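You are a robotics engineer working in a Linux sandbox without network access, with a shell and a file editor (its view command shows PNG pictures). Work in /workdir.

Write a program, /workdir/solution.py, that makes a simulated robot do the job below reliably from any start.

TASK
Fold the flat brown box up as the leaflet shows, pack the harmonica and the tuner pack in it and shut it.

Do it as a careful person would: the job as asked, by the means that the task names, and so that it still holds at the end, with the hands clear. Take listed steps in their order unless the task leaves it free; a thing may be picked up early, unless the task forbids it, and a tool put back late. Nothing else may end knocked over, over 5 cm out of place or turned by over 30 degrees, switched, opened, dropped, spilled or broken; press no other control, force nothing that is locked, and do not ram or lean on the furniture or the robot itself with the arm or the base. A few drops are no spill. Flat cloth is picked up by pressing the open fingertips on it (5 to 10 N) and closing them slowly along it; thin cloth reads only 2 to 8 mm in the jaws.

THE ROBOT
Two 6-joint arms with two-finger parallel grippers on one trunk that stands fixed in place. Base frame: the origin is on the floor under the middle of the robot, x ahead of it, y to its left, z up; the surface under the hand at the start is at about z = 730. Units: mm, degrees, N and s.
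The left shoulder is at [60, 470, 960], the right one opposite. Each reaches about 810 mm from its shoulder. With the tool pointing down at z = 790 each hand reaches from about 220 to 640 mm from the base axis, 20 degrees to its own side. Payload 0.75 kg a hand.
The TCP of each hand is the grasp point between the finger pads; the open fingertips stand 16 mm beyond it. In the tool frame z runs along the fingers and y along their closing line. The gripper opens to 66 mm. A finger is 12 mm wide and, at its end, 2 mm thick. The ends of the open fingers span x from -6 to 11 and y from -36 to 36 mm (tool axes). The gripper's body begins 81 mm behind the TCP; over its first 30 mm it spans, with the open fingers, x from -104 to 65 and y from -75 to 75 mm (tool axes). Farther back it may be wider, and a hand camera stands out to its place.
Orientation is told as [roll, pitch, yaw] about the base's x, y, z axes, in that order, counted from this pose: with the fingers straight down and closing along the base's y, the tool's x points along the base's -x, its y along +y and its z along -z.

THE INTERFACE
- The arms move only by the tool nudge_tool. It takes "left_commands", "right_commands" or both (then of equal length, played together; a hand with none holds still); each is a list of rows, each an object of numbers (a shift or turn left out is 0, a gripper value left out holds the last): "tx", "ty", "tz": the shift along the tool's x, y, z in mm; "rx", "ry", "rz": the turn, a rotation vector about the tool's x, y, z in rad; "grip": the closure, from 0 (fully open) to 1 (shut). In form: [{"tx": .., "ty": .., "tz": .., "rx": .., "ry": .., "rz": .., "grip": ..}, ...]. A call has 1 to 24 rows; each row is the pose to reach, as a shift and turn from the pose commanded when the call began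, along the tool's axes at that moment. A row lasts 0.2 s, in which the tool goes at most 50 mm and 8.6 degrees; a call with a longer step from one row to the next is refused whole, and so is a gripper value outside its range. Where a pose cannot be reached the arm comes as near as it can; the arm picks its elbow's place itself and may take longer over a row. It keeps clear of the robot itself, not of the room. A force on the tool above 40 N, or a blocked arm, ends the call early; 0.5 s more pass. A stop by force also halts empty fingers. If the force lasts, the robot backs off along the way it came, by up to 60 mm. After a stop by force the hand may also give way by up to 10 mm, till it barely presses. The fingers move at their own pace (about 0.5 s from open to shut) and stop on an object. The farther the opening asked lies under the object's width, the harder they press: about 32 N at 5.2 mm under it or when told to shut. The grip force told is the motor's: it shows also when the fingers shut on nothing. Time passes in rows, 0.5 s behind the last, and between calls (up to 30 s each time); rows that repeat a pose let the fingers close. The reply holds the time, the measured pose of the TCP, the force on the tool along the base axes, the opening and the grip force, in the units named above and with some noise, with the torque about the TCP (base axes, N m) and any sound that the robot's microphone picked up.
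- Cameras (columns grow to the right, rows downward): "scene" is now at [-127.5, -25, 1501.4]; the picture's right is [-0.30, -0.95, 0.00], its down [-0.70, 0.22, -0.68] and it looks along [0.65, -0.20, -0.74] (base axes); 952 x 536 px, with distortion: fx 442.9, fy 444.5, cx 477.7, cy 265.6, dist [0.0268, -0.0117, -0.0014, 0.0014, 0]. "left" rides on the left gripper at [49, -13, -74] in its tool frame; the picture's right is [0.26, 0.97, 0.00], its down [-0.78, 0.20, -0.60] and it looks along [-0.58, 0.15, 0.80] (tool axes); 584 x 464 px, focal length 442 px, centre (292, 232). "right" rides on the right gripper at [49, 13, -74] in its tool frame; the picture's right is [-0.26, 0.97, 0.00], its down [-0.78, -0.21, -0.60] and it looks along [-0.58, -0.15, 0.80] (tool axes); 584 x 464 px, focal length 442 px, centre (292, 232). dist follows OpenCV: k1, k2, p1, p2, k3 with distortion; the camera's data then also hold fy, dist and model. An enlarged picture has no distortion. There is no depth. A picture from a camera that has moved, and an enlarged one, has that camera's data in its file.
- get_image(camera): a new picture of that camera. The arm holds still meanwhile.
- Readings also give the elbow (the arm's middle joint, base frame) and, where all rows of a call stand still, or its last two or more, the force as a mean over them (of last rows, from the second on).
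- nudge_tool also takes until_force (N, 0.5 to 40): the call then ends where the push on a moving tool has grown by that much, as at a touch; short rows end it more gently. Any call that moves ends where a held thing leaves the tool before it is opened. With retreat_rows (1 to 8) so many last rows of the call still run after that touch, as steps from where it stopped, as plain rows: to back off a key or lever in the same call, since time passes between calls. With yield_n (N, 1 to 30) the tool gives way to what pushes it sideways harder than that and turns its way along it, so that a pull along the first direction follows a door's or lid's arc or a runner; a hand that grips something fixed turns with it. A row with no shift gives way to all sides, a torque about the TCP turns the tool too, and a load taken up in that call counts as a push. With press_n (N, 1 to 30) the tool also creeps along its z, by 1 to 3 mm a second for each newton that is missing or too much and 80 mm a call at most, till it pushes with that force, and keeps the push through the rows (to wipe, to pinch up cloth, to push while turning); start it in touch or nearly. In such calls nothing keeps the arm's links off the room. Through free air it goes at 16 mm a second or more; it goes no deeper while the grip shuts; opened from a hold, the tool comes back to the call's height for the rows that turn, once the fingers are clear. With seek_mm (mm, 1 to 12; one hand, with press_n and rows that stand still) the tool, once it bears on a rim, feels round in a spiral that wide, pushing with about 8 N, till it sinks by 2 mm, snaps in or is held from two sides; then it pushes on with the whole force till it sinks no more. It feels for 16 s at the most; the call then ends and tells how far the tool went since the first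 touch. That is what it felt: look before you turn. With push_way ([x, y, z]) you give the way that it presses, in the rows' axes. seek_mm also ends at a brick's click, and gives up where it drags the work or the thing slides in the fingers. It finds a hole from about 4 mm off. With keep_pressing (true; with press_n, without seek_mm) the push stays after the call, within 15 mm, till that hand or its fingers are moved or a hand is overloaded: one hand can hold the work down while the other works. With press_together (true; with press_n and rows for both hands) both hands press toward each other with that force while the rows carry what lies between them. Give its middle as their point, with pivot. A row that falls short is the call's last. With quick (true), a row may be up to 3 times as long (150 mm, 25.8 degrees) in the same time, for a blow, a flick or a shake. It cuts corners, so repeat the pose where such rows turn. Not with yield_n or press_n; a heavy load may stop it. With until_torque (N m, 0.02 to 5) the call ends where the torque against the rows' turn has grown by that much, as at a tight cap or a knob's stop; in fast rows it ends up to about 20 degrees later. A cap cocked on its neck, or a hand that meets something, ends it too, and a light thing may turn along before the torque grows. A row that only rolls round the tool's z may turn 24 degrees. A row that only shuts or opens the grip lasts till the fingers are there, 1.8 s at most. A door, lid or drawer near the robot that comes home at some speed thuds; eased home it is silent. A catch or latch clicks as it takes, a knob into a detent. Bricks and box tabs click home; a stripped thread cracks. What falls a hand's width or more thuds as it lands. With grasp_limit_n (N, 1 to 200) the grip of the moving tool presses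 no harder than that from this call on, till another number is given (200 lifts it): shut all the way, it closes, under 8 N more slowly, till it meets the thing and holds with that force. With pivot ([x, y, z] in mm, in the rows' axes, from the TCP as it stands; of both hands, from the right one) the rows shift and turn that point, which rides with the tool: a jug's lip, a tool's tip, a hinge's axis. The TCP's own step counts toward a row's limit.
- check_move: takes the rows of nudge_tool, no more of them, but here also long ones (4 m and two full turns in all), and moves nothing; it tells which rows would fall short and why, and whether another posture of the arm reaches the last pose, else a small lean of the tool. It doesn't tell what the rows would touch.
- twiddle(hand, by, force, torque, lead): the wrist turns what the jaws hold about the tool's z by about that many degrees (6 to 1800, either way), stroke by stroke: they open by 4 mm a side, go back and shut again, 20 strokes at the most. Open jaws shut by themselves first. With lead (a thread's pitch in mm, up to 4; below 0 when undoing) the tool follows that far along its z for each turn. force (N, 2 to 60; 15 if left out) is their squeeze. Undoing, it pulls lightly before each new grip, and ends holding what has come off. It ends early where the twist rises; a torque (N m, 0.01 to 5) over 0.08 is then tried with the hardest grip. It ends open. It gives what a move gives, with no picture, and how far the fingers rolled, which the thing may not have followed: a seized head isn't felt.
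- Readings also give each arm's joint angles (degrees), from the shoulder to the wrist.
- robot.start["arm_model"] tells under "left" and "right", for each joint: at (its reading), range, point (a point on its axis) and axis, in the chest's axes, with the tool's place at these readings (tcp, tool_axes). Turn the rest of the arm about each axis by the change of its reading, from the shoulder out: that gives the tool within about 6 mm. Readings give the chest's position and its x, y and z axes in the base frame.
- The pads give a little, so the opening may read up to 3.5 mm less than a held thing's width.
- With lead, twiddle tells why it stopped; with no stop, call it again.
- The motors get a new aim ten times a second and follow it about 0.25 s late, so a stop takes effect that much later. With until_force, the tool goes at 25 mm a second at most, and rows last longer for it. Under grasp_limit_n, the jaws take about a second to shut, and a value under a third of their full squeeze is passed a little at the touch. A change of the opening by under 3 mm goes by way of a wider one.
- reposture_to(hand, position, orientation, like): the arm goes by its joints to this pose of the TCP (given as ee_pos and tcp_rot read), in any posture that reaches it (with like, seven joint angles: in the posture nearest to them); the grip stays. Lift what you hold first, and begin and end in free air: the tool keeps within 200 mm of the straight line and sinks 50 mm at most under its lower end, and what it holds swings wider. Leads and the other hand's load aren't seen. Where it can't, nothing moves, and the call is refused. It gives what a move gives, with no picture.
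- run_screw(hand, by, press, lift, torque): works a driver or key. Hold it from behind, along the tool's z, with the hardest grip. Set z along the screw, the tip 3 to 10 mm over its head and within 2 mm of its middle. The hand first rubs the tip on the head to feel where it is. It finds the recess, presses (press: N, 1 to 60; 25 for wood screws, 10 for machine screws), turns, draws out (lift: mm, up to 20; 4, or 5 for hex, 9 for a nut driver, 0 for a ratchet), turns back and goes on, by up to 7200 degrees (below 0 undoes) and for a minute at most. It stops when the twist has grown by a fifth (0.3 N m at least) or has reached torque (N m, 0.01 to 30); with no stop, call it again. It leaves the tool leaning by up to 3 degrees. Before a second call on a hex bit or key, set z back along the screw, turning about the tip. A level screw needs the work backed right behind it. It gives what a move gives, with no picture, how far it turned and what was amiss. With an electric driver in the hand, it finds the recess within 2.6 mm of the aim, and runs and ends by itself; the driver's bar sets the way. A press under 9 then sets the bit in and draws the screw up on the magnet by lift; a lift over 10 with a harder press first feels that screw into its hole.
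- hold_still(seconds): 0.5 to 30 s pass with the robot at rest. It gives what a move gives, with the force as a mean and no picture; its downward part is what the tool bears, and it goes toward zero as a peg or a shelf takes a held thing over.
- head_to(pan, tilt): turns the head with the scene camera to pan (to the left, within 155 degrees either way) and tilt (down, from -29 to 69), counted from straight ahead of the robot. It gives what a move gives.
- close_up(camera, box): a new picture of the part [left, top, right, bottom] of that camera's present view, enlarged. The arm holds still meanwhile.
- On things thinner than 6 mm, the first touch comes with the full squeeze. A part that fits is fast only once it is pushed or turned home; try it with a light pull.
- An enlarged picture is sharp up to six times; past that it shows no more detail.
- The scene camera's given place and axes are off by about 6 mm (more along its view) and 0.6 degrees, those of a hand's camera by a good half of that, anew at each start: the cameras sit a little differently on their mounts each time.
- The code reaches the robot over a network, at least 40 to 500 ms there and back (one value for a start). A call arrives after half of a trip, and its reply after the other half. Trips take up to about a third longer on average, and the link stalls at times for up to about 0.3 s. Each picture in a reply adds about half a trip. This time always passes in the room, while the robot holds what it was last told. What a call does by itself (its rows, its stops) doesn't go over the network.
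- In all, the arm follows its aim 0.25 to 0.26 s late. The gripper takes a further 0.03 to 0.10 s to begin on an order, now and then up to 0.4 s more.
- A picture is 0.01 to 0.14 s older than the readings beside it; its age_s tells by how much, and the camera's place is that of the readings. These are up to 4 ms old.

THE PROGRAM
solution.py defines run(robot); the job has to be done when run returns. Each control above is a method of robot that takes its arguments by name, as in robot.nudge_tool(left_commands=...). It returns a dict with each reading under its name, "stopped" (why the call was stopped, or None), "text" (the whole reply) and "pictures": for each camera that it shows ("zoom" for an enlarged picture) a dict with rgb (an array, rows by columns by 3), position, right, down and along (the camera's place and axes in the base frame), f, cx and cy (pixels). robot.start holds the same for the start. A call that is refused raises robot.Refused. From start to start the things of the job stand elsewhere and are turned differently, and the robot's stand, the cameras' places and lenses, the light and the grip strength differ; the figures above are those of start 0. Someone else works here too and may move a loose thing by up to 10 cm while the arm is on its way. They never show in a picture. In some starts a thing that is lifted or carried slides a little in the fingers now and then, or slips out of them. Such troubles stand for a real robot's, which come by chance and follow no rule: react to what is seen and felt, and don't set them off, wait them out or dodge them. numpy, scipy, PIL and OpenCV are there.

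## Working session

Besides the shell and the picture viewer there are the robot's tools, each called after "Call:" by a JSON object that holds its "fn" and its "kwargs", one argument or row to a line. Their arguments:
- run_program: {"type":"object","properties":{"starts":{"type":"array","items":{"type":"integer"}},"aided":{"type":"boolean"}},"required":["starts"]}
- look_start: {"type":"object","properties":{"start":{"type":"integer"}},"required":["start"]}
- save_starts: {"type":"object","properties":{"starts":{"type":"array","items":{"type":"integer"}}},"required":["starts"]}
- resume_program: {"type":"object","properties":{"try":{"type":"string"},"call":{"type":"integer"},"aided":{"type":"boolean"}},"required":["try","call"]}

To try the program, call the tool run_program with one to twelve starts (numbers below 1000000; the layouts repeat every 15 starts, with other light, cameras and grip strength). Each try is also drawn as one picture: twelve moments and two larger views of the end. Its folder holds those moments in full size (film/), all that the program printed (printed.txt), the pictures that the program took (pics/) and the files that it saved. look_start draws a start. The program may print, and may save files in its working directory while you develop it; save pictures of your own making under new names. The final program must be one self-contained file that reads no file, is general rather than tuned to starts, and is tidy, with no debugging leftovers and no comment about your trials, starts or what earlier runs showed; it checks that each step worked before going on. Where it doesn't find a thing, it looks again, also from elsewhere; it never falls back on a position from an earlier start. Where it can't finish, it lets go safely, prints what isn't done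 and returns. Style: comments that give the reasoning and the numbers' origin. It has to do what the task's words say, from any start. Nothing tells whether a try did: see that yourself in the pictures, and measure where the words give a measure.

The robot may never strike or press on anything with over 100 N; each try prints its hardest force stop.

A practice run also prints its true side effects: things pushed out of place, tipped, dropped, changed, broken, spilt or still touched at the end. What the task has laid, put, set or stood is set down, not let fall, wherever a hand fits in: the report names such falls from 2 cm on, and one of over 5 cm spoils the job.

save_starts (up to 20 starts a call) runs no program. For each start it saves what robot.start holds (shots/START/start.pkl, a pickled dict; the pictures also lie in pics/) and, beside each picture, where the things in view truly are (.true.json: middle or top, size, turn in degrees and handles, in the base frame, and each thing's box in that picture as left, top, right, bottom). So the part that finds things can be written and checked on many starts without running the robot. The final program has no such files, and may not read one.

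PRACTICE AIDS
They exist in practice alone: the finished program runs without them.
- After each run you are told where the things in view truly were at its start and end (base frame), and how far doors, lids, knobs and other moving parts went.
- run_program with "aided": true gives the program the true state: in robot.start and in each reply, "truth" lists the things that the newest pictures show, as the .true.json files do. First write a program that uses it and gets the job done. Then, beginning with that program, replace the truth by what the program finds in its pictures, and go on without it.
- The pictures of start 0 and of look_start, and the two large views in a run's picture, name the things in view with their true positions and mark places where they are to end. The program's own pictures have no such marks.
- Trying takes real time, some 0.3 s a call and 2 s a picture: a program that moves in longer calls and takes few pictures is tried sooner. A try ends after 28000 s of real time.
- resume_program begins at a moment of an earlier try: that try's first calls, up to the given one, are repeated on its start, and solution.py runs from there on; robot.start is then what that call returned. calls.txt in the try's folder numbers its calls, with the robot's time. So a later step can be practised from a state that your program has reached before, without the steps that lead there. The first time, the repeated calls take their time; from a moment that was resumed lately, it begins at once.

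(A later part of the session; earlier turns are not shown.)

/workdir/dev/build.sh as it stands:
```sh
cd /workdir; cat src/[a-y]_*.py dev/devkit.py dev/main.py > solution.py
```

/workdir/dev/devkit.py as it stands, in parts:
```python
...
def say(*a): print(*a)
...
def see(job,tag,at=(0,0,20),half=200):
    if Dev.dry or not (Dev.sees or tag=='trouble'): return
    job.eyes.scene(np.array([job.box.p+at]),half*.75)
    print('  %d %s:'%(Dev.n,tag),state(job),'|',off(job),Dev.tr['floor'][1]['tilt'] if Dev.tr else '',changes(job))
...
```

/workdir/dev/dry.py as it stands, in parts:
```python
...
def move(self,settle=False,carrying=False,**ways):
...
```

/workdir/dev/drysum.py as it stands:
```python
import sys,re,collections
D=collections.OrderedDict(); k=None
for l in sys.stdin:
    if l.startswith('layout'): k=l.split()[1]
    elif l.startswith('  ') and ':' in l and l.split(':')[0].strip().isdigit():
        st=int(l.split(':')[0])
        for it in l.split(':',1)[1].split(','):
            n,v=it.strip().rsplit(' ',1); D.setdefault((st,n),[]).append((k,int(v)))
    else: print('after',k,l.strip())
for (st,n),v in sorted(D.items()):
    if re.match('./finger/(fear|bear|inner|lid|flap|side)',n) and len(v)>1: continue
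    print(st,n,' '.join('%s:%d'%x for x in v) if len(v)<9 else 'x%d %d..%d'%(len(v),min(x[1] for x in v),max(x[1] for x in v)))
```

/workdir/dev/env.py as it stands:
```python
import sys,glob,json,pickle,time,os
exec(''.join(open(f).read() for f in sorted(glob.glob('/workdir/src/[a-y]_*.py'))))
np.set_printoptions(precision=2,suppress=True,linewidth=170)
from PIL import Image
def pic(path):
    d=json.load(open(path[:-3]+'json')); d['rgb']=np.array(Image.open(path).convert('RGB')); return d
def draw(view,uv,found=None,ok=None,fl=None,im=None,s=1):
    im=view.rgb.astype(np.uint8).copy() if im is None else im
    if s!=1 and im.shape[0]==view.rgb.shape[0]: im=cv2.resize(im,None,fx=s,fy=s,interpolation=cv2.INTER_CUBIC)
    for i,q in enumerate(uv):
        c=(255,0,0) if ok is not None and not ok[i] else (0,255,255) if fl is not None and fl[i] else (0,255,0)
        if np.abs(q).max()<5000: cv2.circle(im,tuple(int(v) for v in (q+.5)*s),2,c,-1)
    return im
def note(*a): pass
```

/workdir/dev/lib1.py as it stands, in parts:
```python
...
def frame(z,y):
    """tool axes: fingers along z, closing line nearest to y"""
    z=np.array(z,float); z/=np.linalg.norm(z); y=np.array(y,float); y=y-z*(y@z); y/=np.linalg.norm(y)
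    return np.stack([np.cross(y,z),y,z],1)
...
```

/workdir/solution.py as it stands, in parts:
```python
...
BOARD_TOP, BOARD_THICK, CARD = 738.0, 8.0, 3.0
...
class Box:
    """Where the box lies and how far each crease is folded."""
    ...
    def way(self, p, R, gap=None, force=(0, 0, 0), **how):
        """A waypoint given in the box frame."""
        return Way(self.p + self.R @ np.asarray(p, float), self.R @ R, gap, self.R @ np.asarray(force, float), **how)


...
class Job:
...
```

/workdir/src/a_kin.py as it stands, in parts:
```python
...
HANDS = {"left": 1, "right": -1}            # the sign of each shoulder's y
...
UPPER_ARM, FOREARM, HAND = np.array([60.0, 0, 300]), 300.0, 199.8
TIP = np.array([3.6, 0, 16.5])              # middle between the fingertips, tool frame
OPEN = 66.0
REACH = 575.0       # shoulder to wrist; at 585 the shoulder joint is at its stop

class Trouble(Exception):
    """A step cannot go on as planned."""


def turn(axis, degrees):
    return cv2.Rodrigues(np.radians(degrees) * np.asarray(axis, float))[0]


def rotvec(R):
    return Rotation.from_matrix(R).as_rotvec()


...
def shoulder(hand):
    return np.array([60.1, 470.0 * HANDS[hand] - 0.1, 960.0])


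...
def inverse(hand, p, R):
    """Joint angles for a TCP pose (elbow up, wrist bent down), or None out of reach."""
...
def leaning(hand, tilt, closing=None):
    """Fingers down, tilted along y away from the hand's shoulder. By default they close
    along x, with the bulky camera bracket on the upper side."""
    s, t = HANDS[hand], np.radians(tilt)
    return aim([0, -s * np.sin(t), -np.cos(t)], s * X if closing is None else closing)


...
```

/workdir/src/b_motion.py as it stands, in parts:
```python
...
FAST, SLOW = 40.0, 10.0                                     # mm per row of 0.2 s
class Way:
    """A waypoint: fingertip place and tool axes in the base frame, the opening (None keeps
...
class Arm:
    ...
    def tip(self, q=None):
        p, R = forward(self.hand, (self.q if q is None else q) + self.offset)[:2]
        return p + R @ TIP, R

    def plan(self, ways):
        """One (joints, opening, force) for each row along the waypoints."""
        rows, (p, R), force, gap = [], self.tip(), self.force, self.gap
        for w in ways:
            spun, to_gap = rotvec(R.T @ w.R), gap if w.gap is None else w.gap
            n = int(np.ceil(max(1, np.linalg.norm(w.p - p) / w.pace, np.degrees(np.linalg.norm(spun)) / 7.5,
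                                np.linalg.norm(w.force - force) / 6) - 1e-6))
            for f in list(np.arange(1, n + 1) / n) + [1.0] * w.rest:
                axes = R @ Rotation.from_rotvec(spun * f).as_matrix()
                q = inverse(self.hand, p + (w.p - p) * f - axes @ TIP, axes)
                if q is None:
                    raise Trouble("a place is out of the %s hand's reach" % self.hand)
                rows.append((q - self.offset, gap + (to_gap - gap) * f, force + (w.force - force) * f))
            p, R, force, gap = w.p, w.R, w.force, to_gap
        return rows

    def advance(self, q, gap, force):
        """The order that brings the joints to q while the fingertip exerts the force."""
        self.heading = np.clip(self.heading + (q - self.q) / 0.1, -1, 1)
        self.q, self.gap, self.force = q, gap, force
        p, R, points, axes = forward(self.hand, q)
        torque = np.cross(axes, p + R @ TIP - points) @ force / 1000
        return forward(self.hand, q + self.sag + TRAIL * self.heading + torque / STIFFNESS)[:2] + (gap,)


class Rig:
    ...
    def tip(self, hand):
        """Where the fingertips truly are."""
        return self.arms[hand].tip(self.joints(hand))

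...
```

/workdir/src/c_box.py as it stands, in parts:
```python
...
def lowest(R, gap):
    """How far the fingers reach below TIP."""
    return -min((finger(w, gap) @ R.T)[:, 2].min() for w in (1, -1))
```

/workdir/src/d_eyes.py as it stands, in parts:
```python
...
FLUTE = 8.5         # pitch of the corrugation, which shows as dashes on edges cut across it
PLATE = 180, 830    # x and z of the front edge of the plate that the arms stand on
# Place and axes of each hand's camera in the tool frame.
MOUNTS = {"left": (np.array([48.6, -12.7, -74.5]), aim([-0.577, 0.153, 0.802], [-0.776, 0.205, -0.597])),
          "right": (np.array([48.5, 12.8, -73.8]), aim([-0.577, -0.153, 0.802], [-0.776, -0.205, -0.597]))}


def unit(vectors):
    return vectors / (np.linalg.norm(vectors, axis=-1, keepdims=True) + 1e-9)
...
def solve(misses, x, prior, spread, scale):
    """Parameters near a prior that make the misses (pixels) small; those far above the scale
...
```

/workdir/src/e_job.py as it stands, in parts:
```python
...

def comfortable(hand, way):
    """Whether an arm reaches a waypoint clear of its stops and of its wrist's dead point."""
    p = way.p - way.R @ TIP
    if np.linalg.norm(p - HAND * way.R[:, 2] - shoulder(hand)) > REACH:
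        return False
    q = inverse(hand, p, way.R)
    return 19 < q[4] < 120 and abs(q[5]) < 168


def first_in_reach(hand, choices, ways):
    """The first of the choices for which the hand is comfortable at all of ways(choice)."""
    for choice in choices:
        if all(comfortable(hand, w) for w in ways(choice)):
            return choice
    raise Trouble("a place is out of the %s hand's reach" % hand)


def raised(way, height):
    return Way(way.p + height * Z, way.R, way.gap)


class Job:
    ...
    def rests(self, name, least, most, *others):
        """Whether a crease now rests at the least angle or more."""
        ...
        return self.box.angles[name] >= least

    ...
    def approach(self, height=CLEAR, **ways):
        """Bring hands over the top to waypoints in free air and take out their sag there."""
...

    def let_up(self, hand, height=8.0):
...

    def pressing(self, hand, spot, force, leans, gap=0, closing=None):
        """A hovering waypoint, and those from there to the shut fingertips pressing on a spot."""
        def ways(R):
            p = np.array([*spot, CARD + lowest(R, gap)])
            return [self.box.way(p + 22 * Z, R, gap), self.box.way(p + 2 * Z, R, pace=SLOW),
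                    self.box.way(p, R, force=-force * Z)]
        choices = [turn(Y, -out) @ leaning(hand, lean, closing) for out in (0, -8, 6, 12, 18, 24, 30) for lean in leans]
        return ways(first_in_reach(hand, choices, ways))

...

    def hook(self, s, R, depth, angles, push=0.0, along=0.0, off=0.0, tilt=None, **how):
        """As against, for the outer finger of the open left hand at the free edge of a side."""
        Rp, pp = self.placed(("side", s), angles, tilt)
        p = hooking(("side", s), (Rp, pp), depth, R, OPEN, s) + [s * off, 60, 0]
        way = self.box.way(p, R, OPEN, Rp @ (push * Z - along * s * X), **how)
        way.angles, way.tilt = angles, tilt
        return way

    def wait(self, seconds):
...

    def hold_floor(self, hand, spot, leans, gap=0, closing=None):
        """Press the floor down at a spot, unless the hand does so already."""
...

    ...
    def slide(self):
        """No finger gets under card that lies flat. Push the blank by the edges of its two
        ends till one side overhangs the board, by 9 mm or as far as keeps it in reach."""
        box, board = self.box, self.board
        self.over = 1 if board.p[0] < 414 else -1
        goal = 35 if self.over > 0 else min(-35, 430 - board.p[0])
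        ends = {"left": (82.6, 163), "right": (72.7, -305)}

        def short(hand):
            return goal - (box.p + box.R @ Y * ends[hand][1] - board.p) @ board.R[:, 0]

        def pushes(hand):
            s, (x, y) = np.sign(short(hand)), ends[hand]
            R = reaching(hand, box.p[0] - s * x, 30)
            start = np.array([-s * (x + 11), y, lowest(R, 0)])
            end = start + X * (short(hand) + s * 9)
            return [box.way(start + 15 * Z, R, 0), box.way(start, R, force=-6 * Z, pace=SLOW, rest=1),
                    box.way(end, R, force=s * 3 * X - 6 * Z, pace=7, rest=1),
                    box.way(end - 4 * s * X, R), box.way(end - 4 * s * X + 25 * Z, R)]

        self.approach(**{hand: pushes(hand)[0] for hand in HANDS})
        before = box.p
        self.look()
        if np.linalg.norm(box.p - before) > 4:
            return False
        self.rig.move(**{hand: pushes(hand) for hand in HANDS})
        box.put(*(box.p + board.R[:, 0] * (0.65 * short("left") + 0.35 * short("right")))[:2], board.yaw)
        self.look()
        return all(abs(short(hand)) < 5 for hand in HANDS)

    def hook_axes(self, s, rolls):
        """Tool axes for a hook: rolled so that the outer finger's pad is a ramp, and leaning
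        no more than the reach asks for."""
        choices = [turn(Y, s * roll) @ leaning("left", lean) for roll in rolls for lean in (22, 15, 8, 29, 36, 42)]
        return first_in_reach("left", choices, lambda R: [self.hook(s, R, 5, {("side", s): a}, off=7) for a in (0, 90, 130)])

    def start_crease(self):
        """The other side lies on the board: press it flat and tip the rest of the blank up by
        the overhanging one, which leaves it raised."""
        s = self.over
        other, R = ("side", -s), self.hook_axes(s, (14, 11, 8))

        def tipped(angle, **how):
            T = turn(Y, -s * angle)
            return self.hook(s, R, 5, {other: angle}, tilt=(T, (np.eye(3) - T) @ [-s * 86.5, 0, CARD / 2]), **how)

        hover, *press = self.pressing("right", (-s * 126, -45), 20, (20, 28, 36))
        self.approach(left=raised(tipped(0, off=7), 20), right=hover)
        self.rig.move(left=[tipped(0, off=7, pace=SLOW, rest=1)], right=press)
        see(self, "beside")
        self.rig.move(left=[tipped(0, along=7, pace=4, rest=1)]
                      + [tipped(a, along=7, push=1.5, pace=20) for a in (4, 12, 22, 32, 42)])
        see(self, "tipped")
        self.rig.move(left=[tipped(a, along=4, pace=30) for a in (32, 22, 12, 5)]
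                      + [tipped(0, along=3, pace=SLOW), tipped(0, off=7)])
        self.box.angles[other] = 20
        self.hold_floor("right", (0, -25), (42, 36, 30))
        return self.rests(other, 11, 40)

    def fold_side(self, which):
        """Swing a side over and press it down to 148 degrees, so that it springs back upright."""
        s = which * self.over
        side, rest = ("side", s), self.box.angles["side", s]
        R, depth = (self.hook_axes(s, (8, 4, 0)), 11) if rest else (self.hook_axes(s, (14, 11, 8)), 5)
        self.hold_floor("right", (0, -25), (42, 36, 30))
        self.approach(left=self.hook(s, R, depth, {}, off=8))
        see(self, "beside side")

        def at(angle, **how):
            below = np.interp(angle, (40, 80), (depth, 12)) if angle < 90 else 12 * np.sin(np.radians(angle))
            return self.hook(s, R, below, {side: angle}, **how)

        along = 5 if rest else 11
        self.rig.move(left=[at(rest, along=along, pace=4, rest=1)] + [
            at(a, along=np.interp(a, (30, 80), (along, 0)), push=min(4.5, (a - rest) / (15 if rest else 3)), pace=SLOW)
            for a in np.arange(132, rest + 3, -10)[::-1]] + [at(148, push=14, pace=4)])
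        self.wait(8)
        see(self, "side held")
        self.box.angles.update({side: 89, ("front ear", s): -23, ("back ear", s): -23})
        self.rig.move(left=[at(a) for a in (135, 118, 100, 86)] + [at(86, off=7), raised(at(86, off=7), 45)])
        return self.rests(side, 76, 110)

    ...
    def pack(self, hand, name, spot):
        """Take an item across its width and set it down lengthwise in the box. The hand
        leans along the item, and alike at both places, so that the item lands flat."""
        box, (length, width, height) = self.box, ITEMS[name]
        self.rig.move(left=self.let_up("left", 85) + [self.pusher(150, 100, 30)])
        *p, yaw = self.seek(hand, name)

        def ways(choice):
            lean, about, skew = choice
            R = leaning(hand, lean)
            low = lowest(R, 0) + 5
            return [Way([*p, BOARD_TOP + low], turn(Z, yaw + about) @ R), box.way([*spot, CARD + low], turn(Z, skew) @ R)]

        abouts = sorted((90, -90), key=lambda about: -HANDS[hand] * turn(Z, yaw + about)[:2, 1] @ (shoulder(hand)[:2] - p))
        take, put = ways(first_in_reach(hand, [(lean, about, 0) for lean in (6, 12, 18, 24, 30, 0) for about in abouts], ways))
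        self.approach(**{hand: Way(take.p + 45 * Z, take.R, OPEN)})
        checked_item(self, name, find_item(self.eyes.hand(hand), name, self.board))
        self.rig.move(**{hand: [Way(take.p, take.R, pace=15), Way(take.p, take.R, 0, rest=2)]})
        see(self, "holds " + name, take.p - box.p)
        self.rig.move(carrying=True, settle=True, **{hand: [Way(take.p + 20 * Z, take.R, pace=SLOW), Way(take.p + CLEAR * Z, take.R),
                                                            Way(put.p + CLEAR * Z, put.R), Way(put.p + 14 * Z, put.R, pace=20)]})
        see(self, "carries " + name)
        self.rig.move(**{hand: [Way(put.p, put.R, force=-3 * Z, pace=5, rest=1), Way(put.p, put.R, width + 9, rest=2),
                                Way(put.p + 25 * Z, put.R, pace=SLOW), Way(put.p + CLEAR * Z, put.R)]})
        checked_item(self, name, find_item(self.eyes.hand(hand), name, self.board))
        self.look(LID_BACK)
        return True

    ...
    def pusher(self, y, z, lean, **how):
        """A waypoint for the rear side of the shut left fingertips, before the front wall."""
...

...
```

```bash
cd /workdir && cat > dev/ed.py <<'E'
class F:
    def __init__(s,p): s.p='/workdir/'+p; s.s=open(s.p).read()
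    def sub(s,a,b,cnt=1):
        assert a in s.s,a
        s.s=s.s.replace(a,b) if cnt==0 else s.s.replace(a,b,cnt)
    def between(s,a,b,new):
        i=s.s.index(a); j=s.s.index(b,i) if b else len(s.s); s.s=s.s[:i]+new+s.s[j:]
    def __enter__(s): return s
    def __exit__(s,t,*a):
        if t is None: open(s.p,'w').write(s.s)
E
python3 - <<'E'
exec(open('/workdir/dev/ed.py').read())
with F('src/d_eyes.py') as f:
    f.sub("PLATE = 180, 830    # x and z of the front edge of the plate that the arms stand on\n","")
with F('src/a_kin.py') as f:
    f.sub('''

class Trouble''','''PLATE = 180, 830    # x and z of the front edge of the plate that the arms stand on
# Corners of the rail, the camera and the bracket that stand out from a gripper, tool frame.
BODY = np.array([(x, y, z) for x in (-20, 20) for y in (-76, 76) for z in (-72, -100)]
                + [(65, y, -71) for y in (-26, 26)] + [(-110, y, -93) for y in (-22, 22)])


class Trouble''')
with F('src/b_motion.py') as f:
    f.between('''    def plan(self, ways):''','''    def advance(''','''    def solve(self, p, R):
        """The readings of the joints at which the fingertips truly have this pose."""
        q = inverse(self.hand, p - R @ TIP, R)
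        if q is None:
            raise Trouble("a place is out of the %s hand's reach" % self.hand)
        return q - self.offset

    def plan(self, ways):
        """One (joints, opening, force) for each row along the waypoints."""
        rows, (p, R), force, gap, ways = [], self.tip(), self.force, self.gap, list(ways)
        while ways:
            w = ways.pop(0)
            ends = np.array([self.solve(p, R), self.solve(w.p, w.R)])
            if np.ptp(ends[:, 5]) > 110:        # the shortest turn may lead over the wrist's stop
                ways[:0] = [Way((p + w.p) / 2, self.tip(ends.mean(0))[1], pace=w.pace), w]
                continue
            spun, to_gap = rotvec(R.T @ w.R), gap if w.gap is None else w.gap
            n = int(np.ceil(max(1, np.linalg.norm(w.p - p) / w.pace, np.degrees(np.linalg.norm(spun)) / 7.5,
                                np.linalg.norm(w.force - force) / 6) - 1e-6))
            rows += [(self.solve(p + (w.p - p) * f, R @ Rotation.from_rotvec(spun * f).as_matrix()),
                      gap + (to_gap - gap) * f, force + (w.force - force) * f)
                     for f in list(np.arange(1, n + 1) / n) + [1.0] * w.rest]
            p, R, force, gap = w.p, w.R, w.force, to_gap
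        return rows

''')
with F('src/e_job.py') as f:
    f.between('def comfortable(','def raised(','''def strain(hand, way):
    """By how much (mm or degrees) an arm at a waypoint is too near its stops, its wrist's
    dead point or the plate; below 0 it is at ease."""
    p = way.p - way.R @ TIP
    stretch, q = np.linalg.norm(p - HAND * way.R[:, 2] - shoulder(hand)) - REACH, inverse(hand, p, way.R)
    if q is None:
        return stretch
    room = ((p + BODY @ way.R.T)[:, ::2] - PLATE).max(1).min()
    return max(stretch, 19 - q[4], q[4] - 120, abs(q[5]) - 168, 10 - room)


def easiest(hand, choices, ways):
    """The first choice that leaves the arm at ease at all of ways(choice), or the nearest to it."""
    strains = []
    for choice in choices:
        strains.append(max(strain(hand, w) for w in ways(choice)))
        if strains[-1] < 0:
            return choice
    if min(strains) > 8:
        raise Trouble("a place is out of the %s hand's reach" % hand)
    return choices[np.argmin(strains)]


''')
    f.sub("first_in_reach(","easiest(",0)
    f.sub("(0, -8, 6, 12, 18, 24, 30)","(0, -4, -8, 6, 12, 18, 24, 30)")
    f.sub('''    def hook(self, s, R, depth, angles, push=0.0, along=0.0, off=0.0, tilt=None, **how):
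        """As against, for the outer finger of the open left hand at the free edge of a side."""''','''    def hook(self, hand, s, R, depth, angles, push=0.0, along=0.0, off=0.0, tilt=None, **how):
        """As against, for the outer finger of an open hand at the free edge of a side."""''')
    f.sub("R, OPEN, s) + [s * off, 60, 0]","R, OPEN, s * HANDS[hand]) + [s * off, 60 * HANDS[hand], 0]")
    f.between('''    def hook_axes(''','''        see(self, "beside")''','''    def hook_axes(self, hand, s, flat):
        """Tool axes for a hook, leaning no more than the reach asks for. To get under a flat
        side, the hand is rolled so that the outer finger's pad is a ramp."""
        choices = [turn(Y, s * roll) @ leaning(hand, lean) for roll in ((14, 11, 8) if flat else (8, 4, 0, -4))
                   for lean in (22, 15, 8, 29, 36, 42)]
        return easiest(hand, choices, lambda R: [self.hook(hand, s, R, 5 if flat else 11, {("side", s): a}, off=7)
                                                 for a in (0 if flat else 20, 90, 130)])

    def start_crease(self):
        """The other side lies on the board: press it flat and tip the rest of the blank up by
        the overhanging one, which leaves it raised. The nearer hand takes the far side."""
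        s = self.over
        hand, presser = ("right", "left") if s < 0 and self.box.p[1] > 40 else ("left", "right")
        other, R = ("side", -s), self.hook_axes(hand, s, True)

        def tipped(angle, **how):
            T = turn(Y, -s * angle)
            return self.hook(hand, s, R, 5, {other: angle}, tilt=(T, (np.eye(3) - T) @ [-s * 86.5, 0, CARD / 2]), **how)

        hover, *press = self.pressing(presser, (126 if s < 0 else -114, 45 * HANDS[presser]), 20, (20, 12, 28, 36))
        self.approach(**{hand: raised(tipped(0, off=7), 20), presser: hover})
        self.rig.move(**{hand: [tipped(0, off=7, pace=SLOW, rest=1)], presser: press})
''')
    f.between('''        self.rig.move(left=[tipped(0, along=7''','''        return self.rests(other''','''        self.rig.move(**{hand: [tipped(0, along=7, pace=4, rest=1)]
                         + [tipped(a, along=7, push=1.5, pace=20) for a in (4, 12, 22, 32, 42)]})
        self.wait(0.5)
        see(self, "tipped")
        self.rig.move(**{hand: [tipped(a, along=4, pace=30) for a in (32, 22, 12, 5)]
                         + [tipped(0, along=3, pace=SLOW), tipped(0, off=7)]})
        self.box.angles[other] = 20
        self.rig.move(**{hand: self.let_up(hand, 60), presser: self.let_up(presser, 60)})
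''')
    f.sub('''        R, depth = (self.hook_axes(s, (8, 4, 0)), 11) if rest else (self.hook_axes(s, (14, 11, 8)), 5)
        self.hold_floor("right", (0, -25), (42, 36, 30))
        self.approach(left=self.hook(s, R''','''        R, depth = self.hook_axes("left", s, not rest), 11 if rest else 5
        self.hold_blank()
        self.approach(left=self.hook("left", s, R''')
    f.sub("return self.hook(s, R, below","return self.hook(\"left\", s, R, below")
    f.sub('''        self.hold_floor("right", (0, -25), (42, 36, 30))
''','''        self.hold_blank()
''')
    f.sub('''    def fold_side(self, which):''','''    def hold_blank(self):
        self.hold_floor("right", (0, -38), (42, 36, 30))

    def fold_side(self, which):''')
    f.sub('''        goal = 35 if self.over > 0 else min(-35, 430 - board.p[0])
''','''        # The left hand has to reach the far side's edge: its wrist is then about 120 mm
        # beyond the box's middle and 200 mm to the left of it.
        farthest = np.sqrt(REACH ** 2 - 60 ** 2 - (shoulder("left")[1] - box.p[1] - 200) ** 2) - 60
        goal = 35 if self.over > 0 else np.clip(min(430, farthest - 4) - board.p[0], -75, -35)
''')
    f.sub('''self.let_up("left", 85) + [self.pusher(150, 100, 30)]''','''self.let_up("left", 85) + [self.pusher(190, 100, 30)]''')
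    f.between('''            lean, about, skew = choice''','''        self.approach(**{hand: Way(take.p + 45''','''            out, lean, about = choice
            R = leaning(hand, lean)
            over = turn(Y, out) @ turn(Z, yaw + about) @ R
            return [Way([*p, BOARD_TOP + lowest(over, OPEN) + 4], over), box.way([*spot, CARD + lowest(R, 0) + 4], R)]

        abouts = sorted((90, -90), key=lambda about: -HANDS[hand] * turn(Z, yaw + about)[:2, 1] @ (shoulder(hand)[:2] - p))
        take, put = ways(easiest(hand, [(out, lean, about) for out in (0, 4, 8) for lean in (6, 12, 18, 24, 30, 0)
                                        for about in abouts], ways))
''')
E
cat > dev/dryall.sh <<'E'
cd /workdir; (python3 dev/dry.py 0,1,2,3,4,5,6 $1 > /tmp/a.txt 2>&1 & python3 dev/dry.py 7,8,9,10,11,12,13,14 $1 > /tmp/b.txt 2>&1; wait); cat /tmp/a.txt /tmp/b.txt | python3 dev/drysum.py
E
export OMP_NUM_THREADS=1; time sh dev/dryall.sh 1,2,3,4,5,6,17,18
```

```text
2 L/rail/leaflet 5:5
2 R/rail/plate 10:3
3 L/q5 10:3
3 L/rail/leaflet 5:4 8:6
3 L/rail/plate 10:2
3 hands/d405/d405 0:13 1:13 3:13 4:1 6:8 9:2 13:7 14:7
4 hands/d405/d405 2:1 5:0 7:1 12:6
18 L/reach 11:11
real	1m3.338s
user	1m57.731s
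sys	0m0.261s
```

```bash
cd /workdir && cat > dev/t1.py <<'E'
exec(open('/workdir/dev/env.py').read())
job=Job.__new__(Job)
L=[(451,-34),(475,-1),(373,66),(456,15),(430,57),(336,-36),(475,-57),(365,115),(339,-3),(445,104),(421,91),(357,-40),(395,1),(499,19),(445,100)]
for k,(x,y) in enumerate(L):
    o=[]
    for g in (33,-33,-45,-60,-70):
        job.box=Box(x+g,y,0); s0=np.sign(g); r=[]
        for s,flat in((s0,True),(-s0,False)):
            best=min((max(strain('left',job.hook('left',s,R,5 if flat else 11,{('side',s):a},off=6)) for a in(0 if flat else 20,90,130)),roll,lean) for roll in((14,11,8) if flat else(8,4,0,-4)) for lean in(22,15,8,29,36,42,48) for R in[turn(Y,s*roll)@leaning('left',lean)])
            r.append('%3.0f/%d/%d'%best)
        o.append('%d: %-21s'%(g,' '.join(r)))
    print('%2d'%k,x,y,'|'.join(o))
E
python3 dev/t1.py
```

```text
 0 451 -34 33:  55/8/48 -25/8/8     |-33: -20/8/8 -21/0/48     |-45: -12/8/8 -23/4/48     |-60:   0/8/8 -25/8/48     |-70:   8/8/42 -24/8/48    
 1 475 -1 33:  62/8/48 -25/0/15    |-33: -17/8/8 -21/-4/48    |-45: -16/8/8 -23/0/48     |-60: -15/8/8 -26/8/48     |-70: -11/8/8 -28/8/48     
 2 373 66 33: -36/14/48 -19/-4/8   |-33:  28/8/8 -36/8/8      |-45:  28/8/8 -35/8/8      |-60:  28/8/8 -33/8/8      |-70:  28/8/8 -32/8/8      
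 3 456 15 33:  39/8/48 -28/0/8     |-33: -14/8/8 -27/4/48     |-45: -13/8/8 -29/8/48     |-60:  -3/8/8 -28/8/48     |-70:   4/8/36 -29/8/29    
 4 430 57 33:  -0/8/48 -26/-4/8    |-33:  -4/8/8 -30/8/48     |-45:   5/8/36 -32/0/8     |-60:  18/8/48 -35/8/15    |-70:  26/8/36 -34/4/8     
 5 336 -36 33: -29/14/48   0/-4/8   |-33:  28/8/8 -29/-4/8     |-45:  28/8/8 -32/0/8      |-60:  28/8/8 -35/4/8      |-70:  28/8/8 -34/4/8      
 6 475 -57 33:  87/8/48 -18/4/22    |-33: -25/8/8   1/-4/48    |-45: -24/8/8  -9/-4/48    |-60: -21/8/8 -16/-4/48    |-70: -11/8/8 -19/0/48     
 7 365 115 33: -38/14/48 -18/-4/42  |-33:  28/8/8 -32/8/8      |-45:  28/8/8 -31/8/8      |-60:  28/8/8 -29/8/8      |-70:  28/8/8 -28/8/8      
 8 339 -3 33: -30/14/42  -3/-4/8   |-33:  28/8/8 -34/4/8      |-45:  28/8/8 -37/8/8      |-60:  28/8/8 -35/8/8      |-70:  28/8/8 -34/8/8      
 9 445 104 33:  -0/8/48 -25/-4/48   |-33:  -3/8/8 -34/8/22     |-45:  -2/8/8 -35/8/15     |-60:   5/8/8 -35/8/8      |-70:  14/8/42 -38/8/8     
10 421 91 33: -19/8/48 -24/-4/48   |-33:   2/8/8 -35/8/15     |-45:  13/8/42 -36/8/8     |-60:  26/8/36 -37/8/8     |-70:  28/8/8 -36/8/8      
11 357 -40 33: -23/8/48 -21/-4/8    |-33:  28/8/8 -29/8/22     |-45:  28/8/8 -29/4/15     |-60:  28/8/8 -29/8/15     |-70:  28/8/8 -32/0/8      
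12 395 1 33: -10/8/48 -27/-4/8    |-33:  25/8/29 -27/0/15    |-45:  28/8/8 -30/4/15     |-60:  28/8/8 -32/0/8      |-70:  28/8/8 -33/8/15     
13 499 19 33:  77/8/48 -25/-4/22   |-33: -16/8/8 -15/-4/48    |-45: -15/8/8 -23/-4/48    |-60: -14/8/8 -25/0/48     |-70: -13/8/8 -27/4/48     
14 445 100 33:   1/8/48 -25/-4/48   |-33:  -3/8/8 -34/8/22     |-45:  -2/8/8 -33/8/15     |-60:   5/8/36 -34/8/15    |-70:  14/8/42 -38/8/8     
```

```bash
cd /workdir && python3 - <<'E'
exec(open('/workdir/dev/ed.py').read())
with F('src/e_job.py') as f:
    f.between('''        self.over = 1 if board.p[0] < 414''','''        ends = {''','''
        def effort(goal):
            s, there = int(np.sign(goal)), board.p - box.p + goal * board.R[:, 0]
            return max(-6, *(min(max(strain("left", Way(way.p + there, way.R)) for way in self.hooks("left", side, R, side == s))
                                 for R in hook_choices("left", side, side == s)) for side in (1, -1)))

        goal = min([goal for goal in (35, -35, -45, -55, -65, -75) if goal == -75 or board.p[0] + goal < (460 if goal > 0 else 432)], key=effort)
        self.over = int(np.sign(goal))
        say("goal", goal, effort(goal))
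''')
    f.between('''    def hook_axes(''','''    def start_crease(''','''    def hooks(self, hand, s, R, flat):
        """The waypoints that decide whether a hand reaches to fold a side."""
        return [self.hook(hand, s, R, 5 if flat else 11, {("side", s): a}, off=7) for a in (0 if flat else 20, 90, 130)]

    def hook_axes(self, hand, s, flat):
        return easiest(hand, hook_choices(hand, s, flat), lambda R: self.hooks(hand, s, R, flat))

''')
    f.sub('''def raised(''','''def hook_choices(hand, s, flat):
    """Tool axes for hooking side s. To get under a flat side, the hand is rolled so that the
    outer finger's pad is a ramp."""
    return [turn(Y, s * roll) @ leaning(hand, lean) for roll in ((14, 11, 8) if flat else (8, 4, 0, -4))
            for lean in (22, 15, 29, 36, 42, 8)]


def raised(''')
    f.sub('(0, -38), (42, 36, 30)','(0, -50), (42, 36, 30)')
E
export OMP_NUM_THREADS=1; time sh dev/dryall.sh
```

```text
after None goal -35 -6
after 0 goal -45 -6
after 1 goal 35 -6
after 2 goal -35 -6
after 3 goal -35 -2.882125691058775
after 4 goal 35 0.8367147610426855
after 5 goal -55 -6
after 6 goal 35 -6
after 7 goal 35 -2.1632852389573145
after 8 goal -35 -2.656335962649301
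after 9 goal 35 -6
after 10 goal 35 -2.8155261144996757
after 11 goal 35 -0.10512912476133351
after 12 goal -75 -6
after 13 goal -35 -3.9421703758436237
2 L/rail/leaflet 5:5 10:6
3 L/rail/leaflet 5:4 8:6 10:5
3 hands/d405/d405 9:3 13:9 14:9
4 hands/d405/d405 5:2
8 hands/rail/d405 10:9
11 R/finger/tuner 4:4
15 R/cam/flap x15 -1..-1
18 L/reach 11:11
real	3m22.163s
user	6m12.604s
sys	0m0.675s
```

```bash
cd /workdir && sh dev/build.sh && python3 -c "import solution"
```

```text
(no output)
```

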